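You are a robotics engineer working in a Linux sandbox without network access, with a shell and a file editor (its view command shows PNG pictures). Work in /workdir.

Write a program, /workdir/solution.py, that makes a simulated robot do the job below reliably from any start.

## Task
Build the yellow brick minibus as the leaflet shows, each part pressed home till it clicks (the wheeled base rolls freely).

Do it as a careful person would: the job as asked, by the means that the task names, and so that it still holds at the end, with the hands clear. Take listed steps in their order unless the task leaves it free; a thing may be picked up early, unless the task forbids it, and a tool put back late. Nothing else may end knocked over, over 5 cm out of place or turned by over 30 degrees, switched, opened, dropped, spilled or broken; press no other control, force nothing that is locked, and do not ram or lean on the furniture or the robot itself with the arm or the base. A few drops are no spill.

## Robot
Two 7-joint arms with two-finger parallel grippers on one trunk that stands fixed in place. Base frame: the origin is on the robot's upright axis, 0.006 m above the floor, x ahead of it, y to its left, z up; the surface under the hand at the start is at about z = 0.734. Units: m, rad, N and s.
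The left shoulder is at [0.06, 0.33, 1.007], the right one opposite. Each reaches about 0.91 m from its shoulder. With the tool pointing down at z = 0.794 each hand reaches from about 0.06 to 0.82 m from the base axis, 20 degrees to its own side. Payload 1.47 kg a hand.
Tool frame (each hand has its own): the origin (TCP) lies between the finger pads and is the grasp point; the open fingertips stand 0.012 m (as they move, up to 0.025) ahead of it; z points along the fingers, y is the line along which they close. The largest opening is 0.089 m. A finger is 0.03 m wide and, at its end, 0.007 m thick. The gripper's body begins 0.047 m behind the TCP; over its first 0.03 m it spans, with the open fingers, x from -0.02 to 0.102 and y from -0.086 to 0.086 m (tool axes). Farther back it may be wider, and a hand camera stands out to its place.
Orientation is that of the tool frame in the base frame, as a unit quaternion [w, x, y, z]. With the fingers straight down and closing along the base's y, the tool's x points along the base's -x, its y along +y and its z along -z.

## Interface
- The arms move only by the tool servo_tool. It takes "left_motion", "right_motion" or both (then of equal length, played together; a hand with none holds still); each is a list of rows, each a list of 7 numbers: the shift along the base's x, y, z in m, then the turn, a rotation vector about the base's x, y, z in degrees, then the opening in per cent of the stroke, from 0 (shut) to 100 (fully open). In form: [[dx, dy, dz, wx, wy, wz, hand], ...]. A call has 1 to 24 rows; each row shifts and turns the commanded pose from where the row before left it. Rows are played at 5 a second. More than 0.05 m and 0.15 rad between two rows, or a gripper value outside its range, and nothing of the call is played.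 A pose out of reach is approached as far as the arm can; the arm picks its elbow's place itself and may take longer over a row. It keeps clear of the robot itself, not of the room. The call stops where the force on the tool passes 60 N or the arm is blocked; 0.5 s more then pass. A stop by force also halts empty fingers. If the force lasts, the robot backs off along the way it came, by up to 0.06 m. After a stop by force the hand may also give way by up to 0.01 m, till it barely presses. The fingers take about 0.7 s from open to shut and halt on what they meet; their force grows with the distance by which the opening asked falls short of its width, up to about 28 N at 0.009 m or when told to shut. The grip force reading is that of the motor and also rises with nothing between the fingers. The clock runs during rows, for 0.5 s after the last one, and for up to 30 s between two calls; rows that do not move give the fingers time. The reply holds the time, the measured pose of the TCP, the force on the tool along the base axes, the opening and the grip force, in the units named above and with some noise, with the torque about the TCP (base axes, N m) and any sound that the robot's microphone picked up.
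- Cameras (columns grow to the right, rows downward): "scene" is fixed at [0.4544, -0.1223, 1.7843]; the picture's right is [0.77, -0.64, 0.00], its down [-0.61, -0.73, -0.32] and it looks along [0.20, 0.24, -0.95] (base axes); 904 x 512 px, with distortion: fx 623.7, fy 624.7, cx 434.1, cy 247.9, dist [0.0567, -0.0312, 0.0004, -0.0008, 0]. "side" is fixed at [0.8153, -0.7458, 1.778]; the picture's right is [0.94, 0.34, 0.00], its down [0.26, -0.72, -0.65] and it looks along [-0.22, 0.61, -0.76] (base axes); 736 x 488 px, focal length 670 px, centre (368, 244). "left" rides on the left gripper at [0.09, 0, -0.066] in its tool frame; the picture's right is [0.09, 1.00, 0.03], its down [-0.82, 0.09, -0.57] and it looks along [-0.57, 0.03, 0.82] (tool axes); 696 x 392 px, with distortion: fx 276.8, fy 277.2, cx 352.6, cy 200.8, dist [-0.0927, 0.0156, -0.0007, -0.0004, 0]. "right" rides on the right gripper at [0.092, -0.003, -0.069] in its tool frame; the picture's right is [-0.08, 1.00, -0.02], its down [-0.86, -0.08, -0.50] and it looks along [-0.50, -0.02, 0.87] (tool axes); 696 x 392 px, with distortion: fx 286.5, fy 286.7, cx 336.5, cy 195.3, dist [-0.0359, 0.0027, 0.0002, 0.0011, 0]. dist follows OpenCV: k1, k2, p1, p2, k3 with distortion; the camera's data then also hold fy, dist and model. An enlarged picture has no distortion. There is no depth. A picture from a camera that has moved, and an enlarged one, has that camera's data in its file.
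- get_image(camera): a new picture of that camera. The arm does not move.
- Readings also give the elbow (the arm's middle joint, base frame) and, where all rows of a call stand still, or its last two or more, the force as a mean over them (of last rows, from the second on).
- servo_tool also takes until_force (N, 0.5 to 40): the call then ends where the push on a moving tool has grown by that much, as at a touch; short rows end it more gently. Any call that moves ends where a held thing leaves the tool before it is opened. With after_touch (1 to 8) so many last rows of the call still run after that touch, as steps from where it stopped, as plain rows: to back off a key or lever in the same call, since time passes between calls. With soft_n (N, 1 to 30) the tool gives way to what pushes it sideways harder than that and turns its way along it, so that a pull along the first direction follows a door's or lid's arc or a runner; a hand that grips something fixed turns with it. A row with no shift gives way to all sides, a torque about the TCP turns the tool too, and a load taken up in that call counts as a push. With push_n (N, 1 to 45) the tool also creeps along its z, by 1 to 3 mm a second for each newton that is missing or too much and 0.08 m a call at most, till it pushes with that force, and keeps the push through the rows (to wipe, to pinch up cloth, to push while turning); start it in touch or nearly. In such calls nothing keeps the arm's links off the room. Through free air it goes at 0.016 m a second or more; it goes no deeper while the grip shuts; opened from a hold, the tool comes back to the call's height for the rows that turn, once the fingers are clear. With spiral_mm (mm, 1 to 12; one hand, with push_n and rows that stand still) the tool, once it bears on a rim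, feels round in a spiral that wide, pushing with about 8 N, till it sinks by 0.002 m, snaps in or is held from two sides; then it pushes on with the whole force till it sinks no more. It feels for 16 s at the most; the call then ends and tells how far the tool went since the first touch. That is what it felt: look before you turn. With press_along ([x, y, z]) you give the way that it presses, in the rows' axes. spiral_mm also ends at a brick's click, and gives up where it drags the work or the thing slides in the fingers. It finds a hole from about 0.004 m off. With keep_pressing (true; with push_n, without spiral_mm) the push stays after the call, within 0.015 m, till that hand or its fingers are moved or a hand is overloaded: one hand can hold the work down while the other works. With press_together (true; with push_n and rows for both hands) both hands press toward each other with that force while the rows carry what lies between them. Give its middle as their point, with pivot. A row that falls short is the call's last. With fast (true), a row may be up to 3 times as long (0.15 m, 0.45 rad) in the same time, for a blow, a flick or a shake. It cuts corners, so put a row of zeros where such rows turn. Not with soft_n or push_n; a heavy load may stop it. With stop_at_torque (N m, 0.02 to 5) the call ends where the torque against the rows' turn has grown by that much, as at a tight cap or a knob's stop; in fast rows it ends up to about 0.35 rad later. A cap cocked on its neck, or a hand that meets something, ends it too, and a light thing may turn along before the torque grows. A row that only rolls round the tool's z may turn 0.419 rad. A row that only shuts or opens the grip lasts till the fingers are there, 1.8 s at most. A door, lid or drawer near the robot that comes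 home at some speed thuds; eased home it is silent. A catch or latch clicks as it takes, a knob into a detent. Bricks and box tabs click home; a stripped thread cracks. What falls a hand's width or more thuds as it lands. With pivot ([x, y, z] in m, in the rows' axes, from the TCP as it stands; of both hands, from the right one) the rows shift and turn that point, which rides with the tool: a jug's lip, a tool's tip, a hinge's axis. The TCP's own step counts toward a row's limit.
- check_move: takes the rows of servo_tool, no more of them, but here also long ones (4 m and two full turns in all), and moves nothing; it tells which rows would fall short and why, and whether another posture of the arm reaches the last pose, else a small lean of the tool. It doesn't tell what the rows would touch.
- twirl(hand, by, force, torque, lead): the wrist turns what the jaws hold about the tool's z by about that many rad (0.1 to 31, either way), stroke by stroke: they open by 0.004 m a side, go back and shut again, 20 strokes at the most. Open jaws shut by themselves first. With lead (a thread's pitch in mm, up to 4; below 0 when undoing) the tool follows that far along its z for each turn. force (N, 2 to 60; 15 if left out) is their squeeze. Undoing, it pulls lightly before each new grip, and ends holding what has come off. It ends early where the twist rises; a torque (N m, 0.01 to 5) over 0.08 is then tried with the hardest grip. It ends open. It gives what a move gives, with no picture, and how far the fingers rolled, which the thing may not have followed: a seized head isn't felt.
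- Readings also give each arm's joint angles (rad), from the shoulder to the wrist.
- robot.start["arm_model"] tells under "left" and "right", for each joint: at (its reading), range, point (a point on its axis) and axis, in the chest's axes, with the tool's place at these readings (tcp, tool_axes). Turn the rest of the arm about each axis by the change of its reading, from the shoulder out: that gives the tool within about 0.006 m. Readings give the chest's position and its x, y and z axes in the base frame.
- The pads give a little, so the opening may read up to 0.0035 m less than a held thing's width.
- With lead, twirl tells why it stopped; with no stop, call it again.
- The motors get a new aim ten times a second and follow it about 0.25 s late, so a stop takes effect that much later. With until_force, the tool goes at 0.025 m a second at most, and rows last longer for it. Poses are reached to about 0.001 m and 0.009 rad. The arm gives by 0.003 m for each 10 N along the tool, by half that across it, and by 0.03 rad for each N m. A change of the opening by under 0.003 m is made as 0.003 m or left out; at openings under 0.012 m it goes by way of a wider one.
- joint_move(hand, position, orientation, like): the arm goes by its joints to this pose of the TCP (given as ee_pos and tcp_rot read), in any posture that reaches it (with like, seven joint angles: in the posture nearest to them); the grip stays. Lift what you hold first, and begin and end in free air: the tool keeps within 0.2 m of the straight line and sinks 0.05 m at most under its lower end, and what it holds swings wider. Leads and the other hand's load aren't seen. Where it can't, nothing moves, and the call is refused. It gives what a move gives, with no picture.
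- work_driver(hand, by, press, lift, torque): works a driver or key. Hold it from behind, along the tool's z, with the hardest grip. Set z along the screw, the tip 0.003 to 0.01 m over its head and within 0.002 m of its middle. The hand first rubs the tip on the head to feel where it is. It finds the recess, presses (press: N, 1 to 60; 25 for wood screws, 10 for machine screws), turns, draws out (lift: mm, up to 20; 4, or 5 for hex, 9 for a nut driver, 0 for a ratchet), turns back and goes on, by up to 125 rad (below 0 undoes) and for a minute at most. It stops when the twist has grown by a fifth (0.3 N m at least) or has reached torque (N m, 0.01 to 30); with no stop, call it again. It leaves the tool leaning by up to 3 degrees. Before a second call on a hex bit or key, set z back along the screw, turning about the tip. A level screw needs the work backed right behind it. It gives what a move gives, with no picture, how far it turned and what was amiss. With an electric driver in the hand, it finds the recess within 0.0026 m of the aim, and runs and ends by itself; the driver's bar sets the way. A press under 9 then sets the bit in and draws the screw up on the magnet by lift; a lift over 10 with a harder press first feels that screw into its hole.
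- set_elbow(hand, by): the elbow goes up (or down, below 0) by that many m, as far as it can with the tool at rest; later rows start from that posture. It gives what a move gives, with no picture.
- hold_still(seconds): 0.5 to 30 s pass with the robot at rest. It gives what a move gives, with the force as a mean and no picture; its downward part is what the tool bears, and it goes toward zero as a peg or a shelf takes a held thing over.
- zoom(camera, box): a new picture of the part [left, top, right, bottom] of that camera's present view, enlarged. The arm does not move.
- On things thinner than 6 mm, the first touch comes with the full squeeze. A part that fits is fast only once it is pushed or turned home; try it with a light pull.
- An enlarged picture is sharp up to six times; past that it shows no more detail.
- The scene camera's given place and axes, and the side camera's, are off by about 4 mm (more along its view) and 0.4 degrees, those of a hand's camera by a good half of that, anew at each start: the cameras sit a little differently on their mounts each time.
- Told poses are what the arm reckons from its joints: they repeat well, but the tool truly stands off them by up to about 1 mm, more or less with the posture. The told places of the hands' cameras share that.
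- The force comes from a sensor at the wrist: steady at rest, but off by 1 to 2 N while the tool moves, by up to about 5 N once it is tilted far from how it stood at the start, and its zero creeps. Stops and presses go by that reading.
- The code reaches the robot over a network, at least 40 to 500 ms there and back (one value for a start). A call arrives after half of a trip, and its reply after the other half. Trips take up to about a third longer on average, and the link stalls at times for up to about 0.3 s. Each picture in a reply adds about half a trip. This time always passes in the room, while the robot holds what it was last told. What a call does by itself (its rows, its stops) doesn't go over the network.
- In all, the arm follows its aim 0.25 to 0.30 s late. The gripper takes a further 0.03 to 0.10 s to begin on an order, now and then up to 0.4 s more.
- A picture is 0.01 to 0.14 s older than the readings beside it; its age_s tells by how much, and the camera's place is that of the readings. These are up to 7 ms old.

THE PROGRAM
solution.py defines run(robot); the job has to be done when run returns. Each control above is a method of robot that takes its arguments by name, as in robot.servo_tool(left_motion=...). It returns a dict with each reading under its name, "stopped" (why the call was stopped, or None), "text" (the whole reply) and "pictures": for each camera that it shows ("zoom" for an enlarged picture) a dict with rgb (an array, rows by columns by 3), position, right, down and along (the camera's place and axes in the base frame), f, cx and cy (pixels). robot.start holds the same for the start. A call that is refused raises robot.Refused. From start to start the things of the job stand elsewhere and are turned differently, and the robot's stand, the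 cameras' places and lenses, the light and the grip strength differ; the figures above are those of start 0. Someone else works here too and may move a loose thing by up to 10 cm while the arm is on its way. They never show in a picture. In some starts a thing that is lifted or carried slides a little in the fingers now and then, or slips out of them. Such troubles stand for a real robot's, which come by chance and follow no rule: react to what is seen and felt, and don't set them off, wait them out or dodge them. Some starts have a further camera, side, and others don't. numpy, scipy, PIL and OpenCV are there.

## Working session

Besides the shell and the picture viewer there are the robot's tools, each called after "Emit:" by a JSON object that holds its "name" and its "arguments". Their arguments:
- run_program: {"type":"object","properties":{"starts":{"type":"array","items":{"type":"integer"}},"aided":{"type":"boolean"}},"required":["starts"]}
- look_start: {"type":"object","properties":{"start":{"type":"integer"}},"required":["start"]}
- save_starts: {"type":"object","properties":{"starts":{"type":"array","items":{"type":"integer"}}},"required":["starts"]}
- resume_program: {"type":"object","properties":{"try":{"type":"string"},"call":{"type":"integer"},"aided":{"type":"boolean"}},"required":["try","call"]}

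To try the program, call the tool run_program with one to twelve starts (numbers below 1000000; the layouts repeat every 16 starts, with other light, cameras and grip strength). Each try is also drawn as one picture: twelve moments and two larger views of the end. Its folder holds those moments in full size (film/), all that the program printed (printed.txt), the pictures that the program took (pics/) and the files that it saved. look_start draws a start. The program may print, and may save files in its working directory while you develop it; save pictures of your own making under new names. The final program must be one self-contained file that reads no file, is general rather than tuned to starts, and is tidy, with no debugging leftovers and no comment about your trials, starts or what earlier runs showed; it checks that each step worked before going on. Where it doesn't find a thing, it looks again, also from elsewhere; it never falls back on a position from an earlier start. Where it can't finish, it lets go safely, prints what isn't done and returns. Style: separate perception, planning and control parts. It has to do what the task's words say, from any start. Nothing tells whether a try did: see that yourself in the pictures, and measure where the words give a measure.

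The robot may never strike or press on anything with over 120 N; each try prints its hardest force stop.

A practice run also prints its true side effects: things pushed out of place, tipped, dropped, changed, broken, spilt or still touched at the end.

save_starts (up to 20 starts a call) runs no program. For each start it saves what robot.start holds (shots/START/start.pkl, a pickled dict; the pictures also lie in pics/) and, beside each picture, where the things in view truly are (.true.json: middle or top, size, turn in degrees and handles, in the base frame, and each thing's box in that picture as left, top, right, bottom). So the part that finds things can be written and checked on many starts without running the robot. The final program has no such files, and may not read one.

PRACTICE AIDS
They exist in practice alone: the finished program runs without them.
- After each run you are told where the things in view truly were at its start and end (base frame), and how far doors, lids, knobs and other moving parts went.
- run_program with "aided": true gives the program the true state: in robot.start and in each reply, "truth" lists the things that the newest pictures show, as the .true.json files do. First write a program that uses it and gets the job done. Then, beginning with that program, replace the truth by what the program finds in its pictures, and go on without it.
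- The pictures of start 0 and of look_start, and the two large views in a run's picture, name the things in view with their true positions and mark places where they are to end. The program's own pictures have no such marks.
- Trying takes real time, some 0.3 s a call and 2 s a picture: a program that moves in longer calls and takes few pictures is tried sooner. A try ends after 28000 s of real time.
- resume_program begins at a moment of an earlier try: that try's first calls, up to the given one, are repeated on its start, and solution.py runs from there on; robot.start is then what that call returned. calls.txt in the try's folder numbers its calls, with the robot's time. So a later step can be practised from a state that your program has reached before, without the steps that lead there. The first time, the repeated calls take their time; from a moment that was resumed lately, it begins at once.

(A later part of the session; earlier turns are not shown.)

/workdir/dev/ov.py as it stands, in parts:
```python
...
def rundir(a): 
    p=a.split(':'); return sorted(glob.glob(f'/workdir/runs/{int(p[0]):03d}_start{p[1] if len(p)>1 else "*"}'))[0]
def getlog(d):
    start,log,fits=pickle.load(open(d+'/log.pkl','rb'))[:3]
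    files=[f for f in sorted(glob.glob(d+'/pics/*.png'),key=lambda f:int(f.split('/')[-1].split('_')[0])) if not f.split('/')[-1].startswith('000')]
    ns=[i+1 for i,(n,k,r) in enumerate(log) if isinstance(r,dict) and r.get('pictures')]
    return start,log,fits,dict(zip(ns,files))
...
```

```bash
cd /workdir && cat dev/p7_job.py dev/dbg.py; cat dev/mkexp.py dev/ed.py dev/build.sh; ls dev
```

```text
# ======================================================================================
# The job
# ======================================================================================

ATTEMPTS = 7
NUDGES = 0.6 * MM * np.array([0 * X, 0 * X, 0 * X, X, Y, -X, -Y, 0 * X])
CAUGHT = 3.6 * MM       # over its seat: a part that stands lower has the studs in its mouth
FLUSH = 1.8 * MM


class Builder(Workshop):
    """Goes through the leaflet."""

    def __init__(self, robot):
        super().__init__(robot)
        self.prepared = False

    # ---- one step

    def brace(self, arm):
        """Holds the front of the bus down with shut fingers."""
        world = self.world
        self.helper, arm.opening = arm, 0
        self.travel(arm, raised(plan_brace(world, arm.shoulder), 0.025))
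        self.see_bus(arm.look_at(apply(world.bus, 1.1 * bus_shape(world.built).points)), arm.screens)
        goal = plan_brace(world, arm.shoulder)
        arm.move(raised(goal, 8 * MM), 0.01)
        if not arm.feel(raised(goal, -6 * MM)) or abs(arm.tool[2, 3] - goal[2, 3]) > 5 * MM:
            raise Setback("the fingers did not come to rest on the bus")
        arm.play([arm.stroke(2.5 * MM)] * 2)

    def end_brace(self):
        helper, self.helper = self.helper, None
        if helper:
            helper.relax()
            helper.move(raised(helper.tool, 0.03), 0.01)
            self.park(helper)

    def sight(self, arm, step, slack=0.3):
        """Measures the held part and the bus in one picture; gives the part's offset from its seat."""
        world, tool = self.world, arm.tool
        guess, seat = tool @ arm.load.pose, world.bus @ step.seat
        points = shape_of(step.kind).points
        picture = arm.look_at(np.vstack([apply(guess, 1.3 * points), apply(seat, 1.3 * points),
                                         around(seat[:3, 3] - step.kind.half[2] * Z, 0.03 + 0.03 * slack, 0.005)]))
        part, quality = follow_held(picture, step.kind, guess, tool, arm.screens + bodies(world.built, world.bus))
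        if quality < FAINT_MATCH:
            raise Setback(f"the {step.kind.name} does not show in the hand")
        arm.load.pose = inverse(tool) @ part
        self.see_bus(picture, arm.screens + [solid.moved(part) for solid in bulk_of(step.kind)], slack)
        return seat_offset(step, world.bus, part)

    def set_on(self, arm, step):
        """Sets the held part on so that the studs enter it, and presses it as hard as the hold allows.

        A part that stays on top of the studs is lifted and aimed anew: rubbing it would only roll the base.
        """
        world, clicks = self.world, self.link.clicks + 1

        def seating():
            plan = plan_seating(world, step, arm.shoulder, inverse(arm.load.pose), round(arm.width, 3))
            if plan.cost > 3 * REGRASP_COST:
                raise Setback(f"the {step.kind.name} sits badly in the fingers")
            return plan

        def goal(shift):
            return world.bus @ pose(shift) @ seat @ inverse(arm.load.pose)

        seat, sidestep = seating().seat, plan_sidestep(step, world.built)
        foot = (world.bus @ seat)[2, 3] - step.kind.half[2]
        clear = max(0.0, world.skyline(world.bus[:3, 3], world.bus[:3, 3]) - foot) + 0.015
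        self.carry(arm, world.bus @ pose(sidestep + clear * Z) @ seat)
        if tips_bus(step):
            self.brace(self.other(arm))
        if length(self.sight(arm, step, 1.0)[:2] - sidestep[:2]) > 1.5 * MM:
            seating()
            arm.move(goal(sidestep + (clear - 4 * MM) * Z))
        if arm.feel(goal(sidestep + (STUD_HEIGHT + 5 * MM) * Z), 4, 5 * MM):
            raise Setback(f"the {step.kind.name} met something on its way down")
        for nudge in NUDGES:
            force = seating().force
            arm.move(goal(nudge + (STUD_HEIGHT + 3 * MM) * Z))
            bus_came_along = self.sight(arm, step)[2] < CAUGHT
            arm.feel(goal(nudge - 6 * MM * bus_came_along * Z), 4, 1.5 * MM)
            if self.sight(arm, step)[2] < STUD_HEIGHT or bus_came_along:
                arm.press(apply(world.bus, np.minimum(bearing_point(step), [AXLE - 4 * MM, 1, 1])), force, clicks)
                if self.link.clicks >= clicks or bus_came_along or self.sight(arm, step)[2] < CAUGHT:
                    arm.let_go(RELEASE_GAP)
                    return
        raise Setback(f"the {step.kind.name} does not find its studs")

    def inspect(self, arm, steps):
        """Looks at the bus with the hand as it stands; gives what shows at the seats of these steps."""
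        world = self.world
        new = tuple(step for step in steps if step not in world.built)
        if arm.opening < STROKE:
            arm.grip(STROKE)
        picture = arm.look_at(apply(world.bus, 1.1 * bus_shape(world.built + new).points))
        self.see_bus(picture, arm.screens + bodies(new, raised(world.bus, STUD_HEIGHT)))
        return [track_seated(picture, step, world.built, world.bus, arm.screens) for step in steps]

    def press_home(self, arm, step):
        """Presses with the shut fingers on a part that stands on its studs, till it clicks."""
        world = self.world
        arm.grip(0)
        if tips_bus(step) and not self.helper:
            self.travel(arm, raised(plan_thumb(world, step, arm.shoulder), 0.03))
            self.brace(self.other(arm))
        goal = plan_thumb(world, step, arm.shoulder)
        self.travel(arm, raised(goal, 0.012))
        if not arm.feel(raised(goal, -4 * MM)):
            raise Setback(f"the fingers missed the {step.kind.name}")
        arm.press(apply(arm.tool, fingertip(0) * Z), 14 + 5 * len(bearing_studs(step)), self.link.clicks + 1)
        arm.move(raised(arm.tool, 0.04), 0.015)

    def finish(self, arm, step):
        """Sees to it that a part that was set on has clicked and sits flush; tells whether it does."""
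        world = self.world
        for presses in range(4):
            if presses:
                self.press_home(arm, step)
            part, = self.inspect(arm, [step])
            if part.quality < FAINT_MATCH:
                raise Setback(f"the {step.kind.name} is not on its studs")
            offset = seat_offset(step, world.bus, part.pose)
            if length(offset[:2]) > (1.2 if offset[2] > CAUGHT - 0.4 * MM else 2.5) * MM:
                break
            if offset[2] < FLUSH and (self.link.clicks > len(world.built) or presses >= 2):
                world.built += (step,)
                return True
        world.loose.append(part)
        return False

    def view_step(self, step, angle=0.0):
        """Brings a hand that can press on this step's part over the bus; gives its arm."""
        sides = [side for side in self.arms if is_at_rear(self.world, self.shoulders[side]) or not tips_bus(step)]
        return self.view(apply(self.world.bus, step.seat[2, 3] * Z), 0.2, angle, sides)

    def build_next(self):
        """Does the leaflet's next step; its part may stand on its studs already."""
        world = self.world
        step = world.steps_left()[0]
        for thing in world.in_the_way():
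            if thing.kind is step.kind and length(seat_offset(step, world.bus, thing.pose)[:3]) < 5 * MM:
                world.loose.remove(thing)
                self.finish(self.view_step(step), step)
                self.end_brace()
        for _ in range(3):
            if step not in world.built:
                arm = self.fetch(step)
                self.set_on(arm, step)
                self.finish(arm, step)
                self.end_brace()
        if step not in world.built:
            raise Setback(f"the {step.kind.name} does not go home")
        print(f"The {step.title} is on.")

    def make_fast(self):
        """Presses the uppermost parts again if one of them was heard to pop out."""
        world = self.world
        for step in reversed(uppermost(world.built)):
            if self.link.clicks < len(world.built):
                arm = self.view_step(step)
                if self.inspect(arm, [step])[0].quality < FAINT_MATCH:
                    raise Setback(f"the {step.title} has come off")
                self.press_home(arm, step)
                self.end_brace()
        self.link.clicks = len(world.built)

    def check_bus(self):
        """Looks the bus over. A part that is not flush on its seat counts as loose, or else as missing."""
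        world = self.world
        steps = uppermost(world.built) + world.steps_left()[:1]
        views = []
        for angle in (-45 * DEG, 45 * DEG):
            parts = self.inspect(self.view_step(steps[-1], angle), steps)
            views.append([Thing(part.kind, inverse(world.bus) @ part.pose, part.quality) for part in parts])
        for step, *sightings in zip(steps, *views):
            part = max(sightings, key=lambda sighting: sighting.quality)
            flush = part.quality > FAINT_MATCH and length(seat_offset(step, np.eye(4), part.pose)[:3]) < FLUSH
            if step in world.built and not flush:
                world.built = tuple(other for other in world.built if other is not step)
                self.link.clicks = len(world.built)
            if step not in world.built and part.quality > FAIR_MATCH:
                world.loose.append(Thing(step.kind, world.bus @ part.pose))

    # ---- the whole

    def free_hands(self):
        """Leaves a held part on its studs or else puts it down, and takes both hands off the bus."""
        world = self.world
        for arm, step in itertools.product(self.arms.values(), world.steps_left()[:1]):
            if arm.load and length(seat_offset(step, world.bus, arm.tool @ arm.load.pose)[:3]) < 6 * MM:
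                arm.let_go(RELEASE_GAP)
        self.end_brace()
        for arm in self.arms.values():
            if arm.load:
                self.set_aside(arm, next((step for step in world.steps_left()[:1] if step.kind is arm.load.kind), None))

    def regroup(self, attempt):
        """Frees the hands and looks at everything anew, each time from another side."""
        near = min((arm.tool[:3, 3] for arm in self.arms.values()), key=lambda place: place[2])
        self.free_hands()
        self.survey()
        if self.prepared:
            self.choose_rear()
            self.check_bus()
            self.search(near, (0, 70, -70)[(attempt - 1) % 3] * DEG)

    def persist(self, task, *arguments):
        """Does a task, regrouping after each setback."""
        for attempt in range(ATTEMPTS):
            try:
                if attempt:
                    self.regroup(attempt)
                return task(*arguments)
            except (Setback, ValueError, LookupError) as setback:
                print(f"Setback: {setback}.")
        raise Setback("too many setbacks in a row")

    def place_base(self):
        self.set_aside(self.take(self.approach([Thing(BASE, self.world.bus)], None)))

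    def choose_rear(self):
        """The bare base has two like ends; the rear is the one beside the arm that fetches the rear window."""
        world = self.world
        kind = next(step.kind for step in LEAFLET if tips_bus(step))
        pick = None if world.built else plan_pick(world, [t for t in world.loose if t.kind is kind], self.shoulders)
        if pick and not is_at_rear(world, self.shoulders[pick.side]):
            world.bus = world.bus @ BASE.likenesses[1]

    def advance(self):
        """Builds the next step; with the last one on, looks the bus over."""
        if self.world.steps_left():
            self.build_next()
        self.make_fast()
        if not self.world.steps_left():
            self.check_bus()

    def work(self):
        self.persist(self.survey)
        self.persist(self.place_base)
        for arm in sorted(self.arms.values(), key=lambda arm: arm.parked):
            self.persist(self.calibrate, arm)
        self.persist(self.align_scene)
        self.persist(self.survey)
        self.choose_rear()
        self.prepared = True
        for _ in range(2 * len(LEAFLET)):
            if self.world.steps_left():
                self.persist(self.advance)

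    def withdraw(self):
        """Lets go of what is held and takes the hands clear."""
        for task in [self.free_hands] + [partial(self.park, arm) for arm in self.arms.values()]:
            try:
                task()
            except Setback as setback:
                print(f"Setback: {setback}.")


def run(robot):
    builder = Builder(robot)
    try:
        builder.work()
    except Setback as setback:
        print(f"Giving up: {setback}.")
    builder.withdraw()
    left = [step.title for step in builder.world.steps_left()]
    print(f"Not done: {', '.join(left)}." if left else "The minibus is built.")


# ---------------- development wrapper ----------------
import pickle, time as _time, traceback
np.set_printoptions(precision=2, suppress=True, linewidth=220)
_S = dict(n=0, t=0, log=[], fits=[], states={}, depth=0, truth=None)
def _tw(T):
    v = to_twist(T); return f'{(v[:3]*1000).round(2)}{(v[3:]/DEG).round(2)}'
def _ps(T): return f'{(T[:3,3]*1000).round(1)} h{heading(T)/DEG:.1f} t{np.degrees(np.arccos(min(1,abs(T[2,2])))):.1f}'
def _p(*a): print(f"{_S['n']:3d} {_S['t']:5.0f}", *a)
class _Rec:
    def __init__(s, r): s.r = r; s.start = r.start; s.Refused = r.Refused
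    def __getattr__(s, name):
        def call(**k):
            _S['n'] += 1
            try: rep = getattr(s.r, name)(**k)
            except s.r.Refused as e:
                _p('REFUSED', name, e); _S['log'].append((name, k, str(e))); raise
            _S['t'] = rep.get('time_s', _S['t'])
            for c in rep.get('pictures', {}).values(): c['n'] = _S['n']
            _S['log'].append((name, k, {a: ({c: {x: y for x, y in d.items() if x != 'rgb'} for c, d in b.items()} if a == 'pictures' else b) for a, b in rep.items()}))
            ex = [l for l in rep['text'].split('\n') if l.startswith('heard') or 'first touch' in l]
            st = rep.get('stopped')
            if ex or st and 'as much as was asked' not in st: _p('   !', ex, st)
            return rep
        return call
def _wrap(owner, name, after=None, before=None):
    g = globals(); f = g[name] if owner is None else getattr(owner, name)
    def w(*a, **k):
        if before: before(*a, **k)
        r = f(*a, **k)
        if after: after(r, *a, **k)
        return r
    if owner is None: g[name] = w
    else: setattr(owner, name, w)
_wrap(Picture, '__init__', lambda r, s, d, m: setattr(s, 'n', d.get('n', 0)))
_wrap(Setback, '__init__', lambda r, s, *a: _p('SETBACK', *a))
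def _a(r, pics, kinds, *a, **k):
    _p('  detect', [f'{t.kind.name[:9]} {t.quality:.2f}' + '' * 0 + ('' if t.upright else ' LYING') for t in r])
    for p in pics: _S['fits'].append((p.n, p.pose, [(t.kind.name, t.pose, t.quality) for t in r]))
_wrap(None, 'detect', _a)
for _f in ('follow_bus',): _wrap(None, _f, lambda r, p, steps, *a, **k: (_S['fits'].append((p.n, p.pose, [([LEAFLET.index(s) for s in steps], *r)])), _S.update(qb=r[1])))
_wrap(None, 'follow_held', lambda r, p, kind, *a, **k: (_S['fits'].append((p.n, p.pose, [(kind.name, *r)])), _S.update(qh=r[1])))
_wrap(None, 'solve_mount', lambda r, s: _p('  mount', _tw(r[0]), 'base', _ps(r[1]), 'misfit', round(r[2], 2), len(s)))
_wrap(None, 'plan_pick', lambda r, *a, **k: _p('  pick', r and f'{r.side} cost {r.cost:.1f} direct {r.direct} w {r.grasp.width*1000:.0f} open {r.opening*1000:.0f} at {_ps(r.thing.pose)} grasp {_ps(r.grasp.tool)}'))
def _o(v): return f'{(v[:3]*1000).round(2)}{(v[3:]/DEG).round(1)}'
def _a(r, b, arm, step, *a, **k):
    _p(f"  sight q {_S['qh']:.2f} {_S['qb']:.2f} off", _o(seat_offset(step, b.world.bus, arm.tool @ arm.load.pose)), 'dheld', _o(difference(_S['held'], arm.load.pose)), 'bus', _ps(b.world.bus), 'F', arm.wrench[:3])
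_wrap(Builder, 'sight', _a, lambda b, arm, *a: _S.update(held=arm.load.pose))
_wrap(None, 'track_seated', lambda r, p, step, built, bus, *a: (_S['fits'].append((p.n, p.pose, [(step.kind.name, r.pose, r.quality)])), _p(f"  SEATED q {r.quality:.2f} {_S['qb']:.2f}", _o(seat_offset(step, bus, r.pose)), 'bus', _ps(bus), step.title)))
_wrap(Workshop, 'close_look', lambda r, b, arm, t: _p(f'  close {r.quality:.2f}', _o(difference(t.pose, r.pose)), 'up', r.pose[2, :3]))
_wrap(None, 'plan_staging', lambda r, *a: _p('  staging', _ps(r), 'up', r[2, :3]))
_wrap(Arm, 'swing', None, lambda s, goal, like: like is FOLDED or _p('  SWING', s.side, _ps(goal), like))
_wrap(Builder, 'check_bus', lambda r, b: _p('  CHECKED', len(b.world.built), 'clicks', b.link.clicks, 'missing', [k.name for k in b.world.missing()]))
_wrap(Arm, 'press', lambda r, *a, **k: _S.update(pr=None), lambda s, point, most, c: (_S.update(pr=s.tool), _p('  PRESS', most)))
_wrap(Arm, 'play', lambda r, s, steps, **k: _S.get('pr') is not None and _p('     press', (np.sum(steps, 0) / ([MM]*3+[DEG]*3)).round(1), (difference(_S['pr'], s.tool) / ([MM]*3+[DEG]*3)).round(1), s.wrench))
def _snap(b):
    w = b.world
    _S['states'][_S['n']] = dict(table=w.table, bus=w.bus, built=len(w.built), loose=[(t.kind.name, t.pose) for t in w.loose], trays=[(t.pose, t.half) for t in w.trays],
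        leaflet=[(s.normals, s.offsets) for s in w.leaflet], bare=w.bare, room=w.room, scene=b.scene.mount, arms={k: (a.camera.mount, a.opening, a.parked, a.bracket) for k, a in b.arms.items()})
def _restore(b):
    s = _S['resume']['state']; w = b.world; K = {st.kind.name: st.kind for st in LEAFLET}
    w.table, w.bus, w.built, w.bare, w.room, b.scene.mount = s['table'], s['bus'], LEAFLET[:s['built']], s['bare'], s['room'], s['scene']
    w.loose = [Thing(K[n], p) for n, p in s['loose']]; w.trays = [Tray(*t) for t in s['trays']]; w.leaflet = [Solid(*t) for t in s['leaflet']]
    b.link.clicks = s['built']
    for k, a in b.arms.items(): a.camera.mount, a.opening, a.parked, a.bracket = s['arms'][k][:4]; a.aim = a.tool
_work = Builder.work
def _resumed(b):
    _restore(b); b.prepared = True
    while b.world.steps_left() and len(b.world.built) < _S.get('until', 99): b.persist(b.advance)
Builder.work = lambda b: _resumed(b) if _S.get('resume', {}).get('state') else _work(b)
_wrap(Builder, 'build_next', None, lambda b: (_snap(b), _p('STEP', LEAFLET.index(b.world.steps_left()[0]), b.world.steps_left()[0].title)))
_wrap(Workshop, 'take', lambda r, b, pick: _p('  took w', round(b.arms[pick.side].width*1000, 1), 'err', _tw(inverse(pick.tool) @ b.arms[pick.side].tool), 'F', b.arms[pick.side].wrench[:3]))
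_wrap(Builder, 'brace', lambda r, b, arm: _p('  braced', _S['qb'], _tw(inverse(plan_brace(b.world, arm.shoulder)) @ arm.tool), arm.wrench[:3]))
_wrap(None, 'find_bus', lambda r, *a, **k: _p('  find_bus', r[1], r[0] is not None and _ps(r[0])))
_run = run
def run(robot):
    t = _time.time(); c = _time.process_time(); rec = _Rec(robot)
    if 'resume' in _S:
        R = _S['resume']; rec.start = {**R['start'], **robot.start, 'pictures': R['start']['pictures']}
    try: globals().get('experiment', _run)(rec)
    except Exception: print(traceback.format_exc()[-900:])
    pickle.dump(({k: v for k, v in robot.start.items()}, _S['log'], _S['fits'], _S['states']), open('log.pkl', 'wb'))
    robot.get_image(camera='scene')
    print('real', round(_time.time() - t), 'cpu', round(_time.process_time() - c))
    print(' ' * 2600)
"""mkexp.py RUN:START CALL [expfile]: builds solution.py for resume_program with the state of that moment embedded"""
import sys,pickle,base64,zlib,glob,subprocess,numpy as np
p=sys.argv[1].split(':'); d=sorted(glob.glob(f'/workdir/runs/{int(p[0]):03d}_start{p[1]}'))[0]; n=int(sys.argv[2])
L=pickle.load(open(d+'/log.pkl','rb')); start=L[0]
for c in start['pictures'].values(): c['rgb']=np.zeros_like(c['rgb'])
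state=L[3][min(k for k in L[3] if k>=n)] if len(L)>3 else None
fits=[f for f in L[2] if f[0]<=n][-6:]
blob=base64.b64encode(zlib.compress(pickle.dumps(dict(start=start,state=state,fits=fits,n=n)))).decode()
subprocess.run(['bash','/workdir/dev/build.sh'])
with open('/workdir/solution.py','a') as f:
    f.write(f"import base64, zlib\n_S['resume'] = pickle.loads(zlib.decompress(base64.b64decode('{blob}')))\n")
    if len(sys.argv)>3: f.write(open(sys.argv[3]).read())
print(d.split('/')[-1],n)
def _f(f): return f if '/' in f else __import__('glob').glob(f'/workdir/dev/{f}*.py')[0]
def sub(f,a,b):
    f=_f(f); s=open(f).read(); assert s.count(a)==1,(f,a,s.count(a)); open(f,'w').write(s.replace(a,b))
def between(f,a,b,new):
    f=_f(f); s=open(f).read(); assert s.count(a)==1,(f,a,s.count(a)); i=s.index(a); j=s.index(b,i+1) if b else len(s); open(f,'w').write(s[:i]+new+s[j:])
#!/bin/bash
# build.sh [final]
cd /workdir; cat dev/p[0-9]_*.py > solution.py
[ "$1" = final ] || cat dev/dbg.py >> solution.py
python3 -c "import runpy; runpy.run_path('solution.py')" && wc -l solution.py
build.sh
dbg.py
dist.py
e1.py
e2.py
ed.py
good_021.py
good_023.py
mkexp.py
mont.py
ov.py
p1_model.py
p2_see.py
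p3_table.py
p4_plan.py
p5_ctl.py
p6_job.py
p7_job.py
pr.sh
sm.py
sm.sh
t1.py
t2.py
t3.py
t4.py
t5.py
t6.py
t7.py
t8.py
t_lib.py
v0.py
x1.py
x2.py
x3.py
x4.py
x5.py
x6.py
x_lib.py
```

```bash
cd /workdir; cat dev/ov.py; cat dev/sm.py; cat dev/t8.py; cat dev/e2.py
```

```text
Run 023 (32,33,45,47 complete; 46 FAILED at slope; real slip-outs in 46 S0, 47 S10, both recovered) (dev/good_023.py)
"""ov.py RUN[_startN] n n ... [-r raw]: overlays of logged fits -> pics/m.png"""
from t_lib import *
def rundir(a): 
    p=a.split(':'); return sorted(glob.glob(f'/workdir/runs/{int(p[0]):03d}_start{p[1] if len(p)>1 else "*"}'))[0]
def getlog(d):
    start,log,fits=pickle.load(open(d+'/log.pkl','rb'))[:3]
    files=[f for f in sorted(glob.glob(d+'/pics/*.png'),key=lambda f:int(f.split('/')[-1].split('_')[0])) if not f.split('/')[-1].startswith('000')]
    ns=[i+1 for i,(n,k,r) in enumerate(log) if isinstance(r,dict) and r.get('pictures')]
    return start,log,fits,dict(zip(ns,files))
def getpic(files,fits,n):
    p=Picture(load(files[n]),np.eye(4))
    for m,P,items in fits:
        if m==n: p.pose=P; p.eye=P[:3,3]
    return p
if __name__=='__main__':
    d=rundir(sys.argv[1]); start,log,fits,files=getlog(d); out=[]; K={k.name:k for k in KINDS}
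    for n in [int(a) for a in sys.argv[2:] if a.isdigit()]:
        p=getpic(files,fits,n); its=[]
        for m,P,items in fits:
            if m==n and '-r' not in sys.argv: its+=[(shape_of(K[k]) if isinstance(k,str) else bus_shape(tuple(LEAFLET[i] for i in k)),T,f'{q:.2f}') for k,T,q in items]
        im=p.rgb.astype('uint8').copy()
        for it in its: overlay(p,[it],[o[0].solids[0].moved(o[1]) for o in its if o is not it and o[0] is not it[0]],im)
        cv2.putText(im,str(n),(5,18),0,0.6,(0,255,255),2); out.append(im)
    if len(out)>4: mont(out,cols=3,w=580,h=327)
    else: mont(out,cols=min(2,len(out)))
def getworld(a,n):
    st=pickle.load(open(rundir(a)+'/log.pkl','rb'))[3]; s=st[min(k for k in st if k>=n)]; K={k.name:k for k in KINDS}
    return World(s['table'],s['bus'],LEAFLET[:s['built']],[Thing(K[n],p) for n,p in s['loose']],[Tray(*t) for t in s['trays']],[Solid(*t) for t in s['leaflet']],s['bare'],s['room'])
SH={'left':np.array([.06,.33,1.007]),'right':np.array([.06,-.33,1.007])}
"""sm.py RUN [starts]: one line per step"""
import re,sys,glob
for d in sorted(glob.glob(f'/workdir/runs/{int(sys.argv[1]):03d}_start*')):
    if len(sys.argv)>2 and d.split('start')[-1] not in sys.argv[2:]: continue
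    out=d.split('/')[-1]+':'; pk=''; F=0
    for l in open(d+'/printed.txt').read().split('\n'):
        w=l.split(); br=[b.split() for b in re.findall(r'\[(.*?)\]',l)]
        if 'STEP' in l: out+=f' |S{w[3]}@{w[0]}'
        elif ' pick ' in l and len(w)>5: pk=w[3][0]+w[5]+('' if w[7]=='True' else '*')
        elif ' took ' in l: out+=f' {pk}/w{float(w[4]):.0f}'
        elif ' sight ' in l: out+='.'
        elif 'PRESS' in l: out+=f' P{float(w[-1]):.0f}'
        elif ' press ' in l and F: out+=f'={float(br[2][2]):.0f}'; F=0
        elif 'SEATED' in l: out+=f' g{float(br[0][2]):.1f}'+('' if float(w[4])>.5 else f'(q{w[4]})')
        elif ' ! ' in l:
            s=re.search(r"heard: ([^']*)",l); F='click' in l
            out+=(' C' if s and s[1]=='click' else f' <{s[1]}@{w[0]}>' if s else '')+('' if l.endswith('None') else f' <@{w[0]} {l[l.index("]")+2:][:75]}>')
        elif 'SETBACK' in l or 'REFUSED' in l or 'Error' in l or 'SWING' in l or 'CHECKED' in l or l.startswith('Setback') and not l.startswith(('Setback: the','Setback: no ')) or l.startswith('The minibus') or l.startswith('real') or l.startswith('Not'): out+=' {'+' '.join(w)[:100]+'}'
    print(out)
import sys; sys.argv=['x']
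from ov import *
def chain(w,things,step):
    o=''
    for i in range(6):
        t0=time.time(); p=plan_pick(w,things,SH,step); o+=f' {p.side[0]}{p.cost:.1f}/w{p.grasp.width*1e3:.0f}/L{lean_of(p.tool)/DEG:.0f}/a{wrist_angle(SH[p.side],p.tool)/DEG:.0f}'
        if p.direct: return o+f' DIRECT z{p.grasp.tool[2,3]*1e3:.0f}'
        w.loose.remove(p.thing); load=Thing(p.thing.kind,inverse(p.grasp.tool))
        pl=plan_staging(w,SH,p.side,p.tool,load,step); h=pl@p.grasp.tool; o+=f' ->L{lean_of(h)/DEG:.0f}/a{wrist_angle(SH[p.side],h)/DEG:.0f} up{pl[2,2]:.1f} ({time.time()-t0:.0f}s)'
        things=[Thing(load.kind,levelled(pl))]; w.loose+=things
    return o
for a,n in (('22:46',124),('22:46',337),('22:46',360),('22:34',249),('22:43',256),('22:43',287),('22:35',302)):
    w=getworld(a,n); step=w.steps_left()[0]; print(a,step.title,chain(w,[t for t in w.loose if t.kind is step.kind],step))
rng=np.random.default_rng(1)
for n in (57,185,224,256,430):
    for k in range(1,6):
        w=getworld('22:43',n); step=w.steps_left()[0]; t=[t for t in w.loose if t.kind is step.kind][0]; R=resting_turns(t.kind)
        if k>=len(R): continue
        R=turn(Z*rng.uniform(0,6.3))@R[k]; t.pose=pose([*t.position[:2],w.floor_at(t.position)+underside(t.kind,R)],R)
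        print(step.title,k,chain(w,[t],step))
def setup(rec, side, index):
    R = _S['resume']; b = Builder(rec); arm = b.arms[side]
    for a in b.arms.values():
        keep = a.reply; a.reply = R['start']; a.bracket = inverse(a.tool) @ a.camera.told; a.reply = keep
    n, P, items = R['fits'][-1]
    arm.camera.mount = inverse(arm.tool @ arm.bracket) @ P
    b.world.bus = items[0][1]; b.world.built = LEAFLET[:index]; arm.opening = 0
    return b, arm, LEAFLET[index], inverse(arm.tool) @ R['fits'][-2][2][0][1]
def experiment(rec):
    b, arm, step, held = setup(rec, 'left', 2); w = b.world
    seat = min((step.seat @ l for l in step.kind.likenesses), key=lambda s: length(turn_vector(inverse(w.bus @ s) @ arm.tool @ held)))
    def goal(h, shift=0*X): return w.bus @ pose(shift + h*Z) @ seat @ inverse(held)

    for attempt in range(5):
        arm.move(goal(STUD_HEIGHT + 3*MM)); held = b.sight(arm, step, held, .3)
        arm.feel(goal(0), 4, 1.5*MM); held = b.sight(arm, step, held, .3)
        _S['pr'] = t0 = arm.tool; y = w.bus[:3,1]
        arm.play([np.r_[-1.75*MM*Z, 0*Z]]*2 + [np.r_[-1.17*MM*y, 0*Z]]*3); held = b.sight(arm, step, held, .3)
        arm.play([np.r_[1.25*MM*y, 0*Z]]*6); held = b.sight(arm, step, held, .3)
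        off = (inverse(w.bus) @ arm.tool @ held @ inverse(seat)); off = apply(off, seat[:3,3]) - seat[:3,3]
        arm.play([difference(pose(-3.5*MM*Z + 4*MM*y) @ t0, arm.tool)]); _S['pr'] = None
        held = b.sight(arm, step, held, .3)
        if abs(off[1]) < .8*MM: break
    _p('caught; fingertip press')
    arm.grip(0.0635 + 2*RELEASE_GAP); part = arm.tool @ held
    arm.move(raised(arm.tool, 0.045), 0.015)
    def look():
        pic = arm.look_at(apply(w.bus, 1.1*bus_shape(w.built + (step,)).points))
        p, q = fit_firmly(pic, shape_of(step.kind), w.bus @ pose(look.h*Z) @ seat, [4*MM]*3 + [3*DEG]*3, arm.screens, 0)[:2]
        w.bus, qb = track_bus(pic, w.built, w.bus, arm.screens + [s.moved(p) for s in bulk_of(step.kind)])
        _p('look', q, qb, _tw(inverse(w.bus @ seat) @ p))
    look.h = 3*MM; look()
    arm.grip(0)
    top = apply(w.bus, bearing_point(step) + (step.kind.height + STUD_HEIGHT + fingertip(0)) * Z)
    g = pose(top, arm.tool[:3,:3])
    arm.move(raised(g, 5*MM)); _p(arm.feel(raised(g, -3*MM)), (arm.tool[:3,3] - top)*1000)
    _p(arm.press(top - fingertip(0)*Z, 50))
    arm.move(raised(arm.tool, 0.04), 0.015); arm.grip(STROKE); look.h = 0; look()
```

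```bash
cd /workdir && grep -n "STEP\|SETBACK" runs/023_start46/printed.txt | head -40; grep -n "STEP 3" -A60 runs/023_start46/printed.txt | grep -v "  pick" | head -70 | cut -c1-220
```

```text
13: 58   118 STEP 0 right floor brick
20: 66   143 SETBACK the yellow brick slipped out of the fingers
28: 79   166 STEP 0 right floor brick
36: 95   195 SETBACK the bus is not where it was
41:108   219 SETBACK the bus is not where it was
49:121   244 STEP 0 right floor brick
61:135   263 STEP 1 left floor brick
81:162   305 STEP 2 white floor brick
100:190   350 STEP 3 bonnet
106:198   369 SETBACK the yellow slope sits badly in the fingers
134:218   407 STEP 3 bonnet
141:230   432 SETBACK the yellow slope sits badly in the fingers
169:250   470 STEP 3 bonnet
175:263   502 SETBACK the fingers did not get hold of the yellow slope
188:276   524 STEP 3 bonnet
194:288   553 SETBACK the fingers did not get hold of the yellow slope
207:301   576 STEP 3 bonnet
213:314   606 SETBACK the fingers did not get hold of the yellow slope
227:327   651 STEP 3 bonnet
234:340   681 SETBACK the fingers did not get hold of the yellow slope
247:353   703 STEP 3 bonnet
253:365   732 SETBACK the fingers did not get hold of the yellow slope
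255:365   732 SETBACK too many setbacks in a row
100:190   350 STEP 3 bonnet
102-194   360   detect ['white bri 0.74', 'wide wind 0.74', 'small win 0.73', 'wide wind 0.57']
103-194   360   close 0.79 [0.64 0.96 1.36][0.  0.  0.1] up [0. 0. 1.]
105-198   369   took w 63.5 err [ 0.65 -0.15 -0.95][-0.11 -0.   -0.13] F [-0.3 -0.4  2.4]
106-198   369 SETBACK the yellow slope sits badly in the fingers
107-Setback: the yellow slope sits badly in the fingers.
122-198   369   staging [ 480.  -272.   748.4] h97.7 t0.0 up [ 0. -0.  1.]
123-214   389   detect ['yellow br 0.72', 'white bri 0.68', 'wide wind 0.68', 'yellow br 0.66', 'yellow sl 0.70', 'small win 0.72', 'wide wind 0.68', 'orange ro 0.71', 'small win 0.67']
124-214   389   detect []
125-216   403   SEATED q 0.68 0.72 [ 0.13 -0.04  0.15][-0.1 -0.1  0.2] bus [453.6  22.8 765.4] h-89.5 t0.2 right floor brick
126-216   403   SEATED q 0.70 0.72 [0.61 0.01 0.8 ][ 0.1 -0.3 -0. ] bus [453.6  22.8 765.4] h-89.5 t0.2 left floor brick
127-216   403   SEATED q 0.79 0.72 [0.11 0.06 0.19][ 0.2 -0.2 -0. ] bus [453.6  22.8 765.4] h-89.5 t0.2 white floor brick
128-216   403   SEATED q 0.18 0.72 [ 0.6  -0.13 -0.47][ 0.1 -3.4  0.1] bus [453.6  22.8 765.4] h-89.5 t0.2 bonnet
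129-218   407   SEATED q 0.73 0.72 [ 0.01 -0.11 -0.1 ][-0.2 -0.   0.1] bus [453.8  23.  765.9] h-89.5 t0.2 right floor brick
130-218   407   SEATED q 0.71 0.72 [0.28 0.17 0.57][ 0.  -0.5  0.1] bus [453.8  23.  765.9] h-89.5 t0.2 left floor brick
131-218   407   SEATED q 0.72 0.72 [-0.02  0.02  0.08][ 0. -0.  0.] bus [453.8  23.  765.9] h-89.5 t0.2 white floor brick
132-218   407   SEATED q 0.27 0.72 [-3.18  0.84  1.36][-0.4  5.8 -0.1] bus [453.8  23.  765.9] h-89.5 t0.2 bonnet
133-218   407   CHECKED 3 clicks 3 missing []
134:218   407 STEP 3 bonnet
136-222   415   detect []
137-222   415   close 0.61 [1.16 0.05 0.07][ 0.  -0.   0.4] up [-0.  0.  1.]
139-226   424   took w 63.5 err [-0.34 -0.24 -0.39][-0.1  -0.24 -0.04] F [-0.1 -0.2 -0.1]
140-229   430   sight q 0.67 0.69 off [ 2.69  0.51 38.65][-0.5  0.7 -0.5] dheld [-0.66 -0.28  0.05][0.6 0.5 0.6] bus [452.9  23.  765.5] h-89.5 t0.1 F [ 0.2 -0.2 -0.3]
141-230   432 SETBACK the yellow slope sits badly in the fingers
142-Setback: the yellow slope sits badly in the fingers.
157-230   432   staging [ 440.  -144.   748.5] h115.4 t0.2 up [-0.  0.  1.]
158-246   453   detect ['yellow br 0.73', 'white bri 0.69', 'wide wind 0.68', 'yellow br 0.66', 'small win 0.73', 'yellow sl 0.70', 'wide wind 0.69', 'small win 0.68', 'orange ro 0.71']
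159-246   453   detect []
160-248   465   SEATED q 0.71 0.73 [-0.08 -0.13 -0.14][-0.2  0.   0.1] bus [453.9  23.  765.6] h-89.5 t0.1 right floor brick
161-248   465   SEATED q 0.68 0.73 [0.51 0.06 0.65][ 0.1 -0.3  0. ] bus [453.9  23.  765.6] h-89.5 t0.1 left floor brick
162-248   465   SEATED q 0.79 0.73 [0.11 0.03 0.2 ][ 0.1 -0.1 -0. ] bus [453.9  23.  765.6] h-89.5 t0.1 white floor brick
163-248   465   SEATED q 0.65 0.73 [ -0.9    0.81 -16.6 ][ 1.4  3.7 -0.1] bus [453.9  23.  765.6] h-89.5 t0.1 bonnet
164-250   470   SEATED q 0.73 0.72 [ 0.   -0.07 -0.05][-0.1  0.   0.1] bus [453.7  23.1 765.8] h-89.5 t0.2 right floor brick
165-250   470   SEATED q 0.73 0.72 [0.24 0.15 0.43][ 0.  -0.5  0.1] bus [453.7  23.1 765.8] h-89.5 t0.2 left floor brick
166-250   470   SEATED q 0.70 0.72 [-0.02  0.01  0.05][0.  0.  0.1] bus [453.7  23.1 765.8] h-89.5 t0.2 white floor brick
167-250   470   SEATED q 0.27 0.72 [-2.81  0.31  0.34][-1.2  5.5 -0.4] bus [453.7  23.1 765.8] h-89.5 t0.2 bonnet
168-250   470   CHECKED 3 clicks 3 missing []
169:250   470 STEP 3 bonnet
171-256   483   detect []
172-256   483   detect []
173-256   483   close 0.50 [-1.2  -0.69  0.92][-3.7  1.5 -0.2] up [-0. -0.  1.]
175-263   502 SETBACK the fingers did not get hold of the yellow slope
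176-Setback: the fingers did not get hold of the yellow slope.
177-272   506   detect ['yellow br 0.73', 'white bri 0.68', 'wide wind 0.69', 'yellow br 0.67', 'yellow sl 0.71', 'small win 0.72', 'wide wind 0.69', 'small win 0.68', 'orange ro 0.71']
178-272   506   detect []
179-274   520   SEATED q 0.70 0.72 [-0.   -0.1  -0.04][-0.2 -0.   0.1] bus [453.6  22.6 765.7] h-89.6 t0.1 right floor brick
180-274   520   SEATED q 0.69 0.72 [0.53 0.06 0.7 ][ 0.2 -0.2 -0. ] bus [453.6  22.6 765.7] h-89.6 t0.1 left floor brick
181-274   520   SEATED q 0.79 0.72 [0.13 0.04 0.21][ 0.1 -0.2 -0. ] bus [453.6  22.6 765.7] h-89.6 t0.1 white floor brick
182-274   520   SEATED q 0.64 0.72 [ -0.79   0.92 -16.  ][ 1.4  3.8 -0.1] bus [453.6  22.6 765.7] h-89.6 t0.1 bonnet
183-276   524   SEATED q 0.72 0.72 [ 0.04 -0.06 -0.02][-0.1 -0.1  0.1] bus [453.6  22.7 765.8] h-89.5 t0.2 right floor brick
184-276   524   SEATED q 0.73 0.72 [0.34 0.19 0.68][-0.  -0.6  0.1] bus [453.6  22.7 765.8] h-89.5 t0.2 left floor brick
185-276   524   SEATED q 0.71 0.72 [-0.02  0.02  0.06][ 0.  -0.   0.1] bus [453.6  22.7 765.8] h-89.5 t0.2 white floor brick
186-276   524   SEATED q 0.26 0.72 [-2.8   0.08  0.39][-1.2  5.4 -0.4] bus [453.6  22.7 765.8] h-89.5 t0.2 bonnet
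187-276   524   CHECKED 3 clicks 3 missing []
188:276   524 STEP 3 bonnet
190-282   537   detect []
191-282   537   detect []
192-282   537   close 0.50 [-1.27 -0.66  0.13][-3.8  1.6 -0.3] up [-0. -0.  1.]
194-288   553 SETBACK the fingers did not get hold of the yellow slope
195-Setback: the fingers did not get hold of the yellow slope.
196-297   558   detect ['yellow br 0.73', 'white bri 0.69', 'wide wind 0.68', 'yellow br 0.66', 'small win 0.73', 'yellow sl 0.70', 'wide wind 0.69', 'small win 0.68', 'orange ro 0.71']
197-297   558   detect []
198-299   571   SEATED q 0.69 0.72 [-0.   -0.08 -0.03][-0.1  0.   0.1] bus [453.6  47.8 765.6] h-89.6 t0.2 right floor brick
199-299   571   SEATED q 0.69 0.72 [0.54 0.1  0.71][ 0.3 -0.2 -0. ] bus [453.6  47.8 765.6] h-89.6 t0.2 left floor brick
200-299   571   SEATED q 0.78 0.72 [0.12 0.03 0.18][ 0.1 -0.2 -0. ] bus [453.6  47.8 765.6] h-89.6 t0.2 white floor brick
201-299   571   SEATED q 0.66 0.72 [ -0.88   0.81 -16.36][ 1.4  3.8 -0.1] bus [453.6  47.8 765.6] h-89.6 t0.2 bonnet
202-301   576   SEATED q 0.70 0.71 [ 0.01 -0.08 -0.09][-0.1  0.   0.1] bus [453.4  47.8 765.7] h-89.5 t0.2 right floor brick
203-301   576   SEATED q 0.72 0.71 [0.13 0.12 0.31][ 0.1 -0.2  0. ] bus [453.4  47.8 765.7] h-89.5 t0.2 left floor brick
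204-301   576   SEATED q 0.71 0.71 [0.02 0.01 0.03][ 0.  -0.1  0.1] bus [453.4  47.8 765.7] h-89.5 t0.2 white floor brick
205-301   576   SEATED q 0.27 0.71 [-3.13  0.87  0.98][-0.2  5.7 -0.1] bus [453.4  47.8 765.7] h-89.5 t0.2 bonnet
```

```bash
cd /workdir && grep -n "slipped" -B8 -A6 runs/023_start46/printed.txt | cut -c1-240 | head -30; grep -n "SETBACK.*slipped" -B6 -A4 runs/023_start47/printed.txt | cut -c1-240; cd dev; python3 - <<'E'
import sys; sys.argv=['x']
from ov import *
for a in ('23:46','23:47'):
    start,log,fits,files=getlog(rundir(a))
    for i,(n,k,r) in enumerate(log):
        if isinstance(r,dict) and r.get('stopped') and 'left the tool' in r['stopped']:
            for j in range(i-3,i+1):
                n,k,r=log[j]; s=[x for x in k if 'motion' in x]
                if s: 
                    sd=s[0].split('_')[0]; print(j+1,r['time_s'],len(k[s[0]]),np.sum(k[s[0]],0)[:6].round(3),r[sd+'_ee_pos'],r[sd+'_grip_width'],r.get('heard'))
E
```

```text
12- 58   118   pick right cost 9.1 direct False w 16 open 34 at [ 681.5 -108.6  761.9] h169.1 t0.0 grasp [ 4.5 -0.  15.7] h180.0 t14.0
13- 58   118 STEP 0 right floor brick
14- 58   118   pick left cost 1.0 direct True w 32 open 50 at [614.8 289.1 752. ] h129.5 t0.0 grasp [ 0.   0.  21.5] h180.0 t0.0
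15- 60   131   detect ['white bri 0.78', 'small win 0.72']
16- 60   131   close 0.73 [-0.13  1.41  1.15][-0.  -0.   0.3] up [-0. -0.  1.]
17- 60   131   pick left cost 1.0 direct True w 32 open 50 at [614.7 290.5 753.2] h129.8 t0.0 grasp [ 0.   0.  21.5] h180.0 t0.0
18- 64   139   took w 31.5 err [ 0.08 -0.33  0.43][-0.2  -0.16 -0.14] F [0. 0. 0.]
19- 66   143    ! [] stopped in row 10 (left hand): the held thing left the tool; the commanded pose is now the measured one
20: 66   143 SETBACK the yellow brick slipped out of the fingers
21:Setback: the yellow brick slipped out of the fingers.
22- 75   148   detect ['yellow br 0.72', 'yellow br 0.70', 'yellow br 0.69', 'white bri 0.68', 'white bri 0.69', 'yellow sl 0.71', 'wide wind 0.68', 'yellow br 0.65', 'small win 0.72', 'wide wind 0.68', 'small win 0.68', 'orange ro 0.71']
23- 75   148   detect []
24- 75   148   pick left cost 10.8 direct False w 16 open 34 at [ 681.4 -108.6  761.9] h169.2 t0.0 grasp [ 8.  -0.  16.8] h180.0 t26.0
25- 77   162   SEATED q 0.21 0.76 [-4.39  3.34 -1.28][ 1.7 -0.9  2.2] bus [456.6  23.6 765.6] h-89.8 t0.0 right floor brick
26- 79   166   SEATED q 0.10 0.71 [ 1.3  -1.59  1.54][ 0.6 -2.8 -8.3] bus [456.6  23.4 766. ] h-89.8 t0.1 right floor brick
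27- 79   166   CHECKED 0 clicks 0 missing []
223-338   594   pick right cost 0.9 direct True w 64 open 82 at [ 440.  -144.   758.5] h128.3 t0.0 grasp [ 0.  14.  13.9] h-90.0 t0.0
224-338   594   pick right cost 1.1 direct True w 64 open 82 at [ 440.  -144.   758.5] h158.3 t0.0 grasp [ 0.  14.  13.9] h-90.0 t0.0
225-338   594   pick right cost 1.2 direct True w 64 open 82 at [ 440.  -144.   758.5] h-171.7 t0.0 grasp [ 0.  14.  13.9] h-90.0 t0.0
226-338   594   pick right cost 1.2 direct True w 64 open 82 at [ 440.  -144.   758.5] h-141.7 t0.0 grasp [ -0.  -14.   13.9] h90.0 t0.0
227-338   594   staging [544.  192.  758.5] h163.6 t0.1 up [-0. -0.  1.]
228-341   604    ! ['heard: thud'] stopped in row 4 (left hand): the held thing left the tool; the commanded pose is now the measured one
229:341   604 SETBACK the yellow brick slipped out of the fingers
230-Setback: the yellow brick slipped out of the fingers.
231-350   609   detect ['yellow br 0.64', 'orange ro 0.70']
232-350   609   detect []
233-352   619   SEATED q 0.86 0.77 [ 0.14  0.06 -0.09][ 0.1 -0.8 -0.1] bus [461.4  19.7 775.6] h-89.9 t0.3 bonnet
63 138.3 4 [-0.    -0.    -0.005 -0.007  0.256 -0.143] [0.6148, 0.2907, 0.7739] 0.0502 None
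64 139.4 1 [0. 0. 0. 0. 0. 0.] [0.615, 0.2907, 0.7742] 0.0315 None
65 140.6 2 [ 0.     0.     0.054 -0.    -0.    -0.   ] [0.6139, 0.2908, 0.8283] 0.0315 None
66 143.1 13 [ -0.142  -0.299   0.003   0.      0.    -39.842] [0.5106, 0.0721, 0.8296] 0.0 None
335 672.3 4 [ 0.    -0.    -0.019  0.242 -0.156 -0.057] [0.4649, 0.0137, 0.8411] 0.0821 None
336 675.3 11 [ 0.    -0.    -0.046 -0.388  0.231 -0.075] [0.4648, 0.0136, 0.7948] 0.0821 None
337 676.4 2 [ 0.     0.    -0.004 -0.098 -0.031 -0.054] [0.4648, 0.0137, 0.7901] 0.0821 None
338 677.8 1 [0. 0. 0. 0. 0. 0.] [0.465, 0.0138, 0.7905] 0.0141 None
338 594.2 1 [0. 0. 0. 0. 0. 0.] [0.763, 0.0134, 0.7952] 0.0315 None
339 598.8 6 [0.   0.   0.12 0.   0.   0.  ] [0.7628, 0.0127, 0.9157] 0.0315 None
340 602.5 11 [-0.229  0.182 -0.     0.071 -0.119  5.274] [0.5344, 0.1929, 0.9161] 0.0315 None
341 604.0 4 [-0.001  0.002 -0.076  0.039  0.092  0.46 ] [0.5339, 0.1955, 0.8411] 0.0 thud
```

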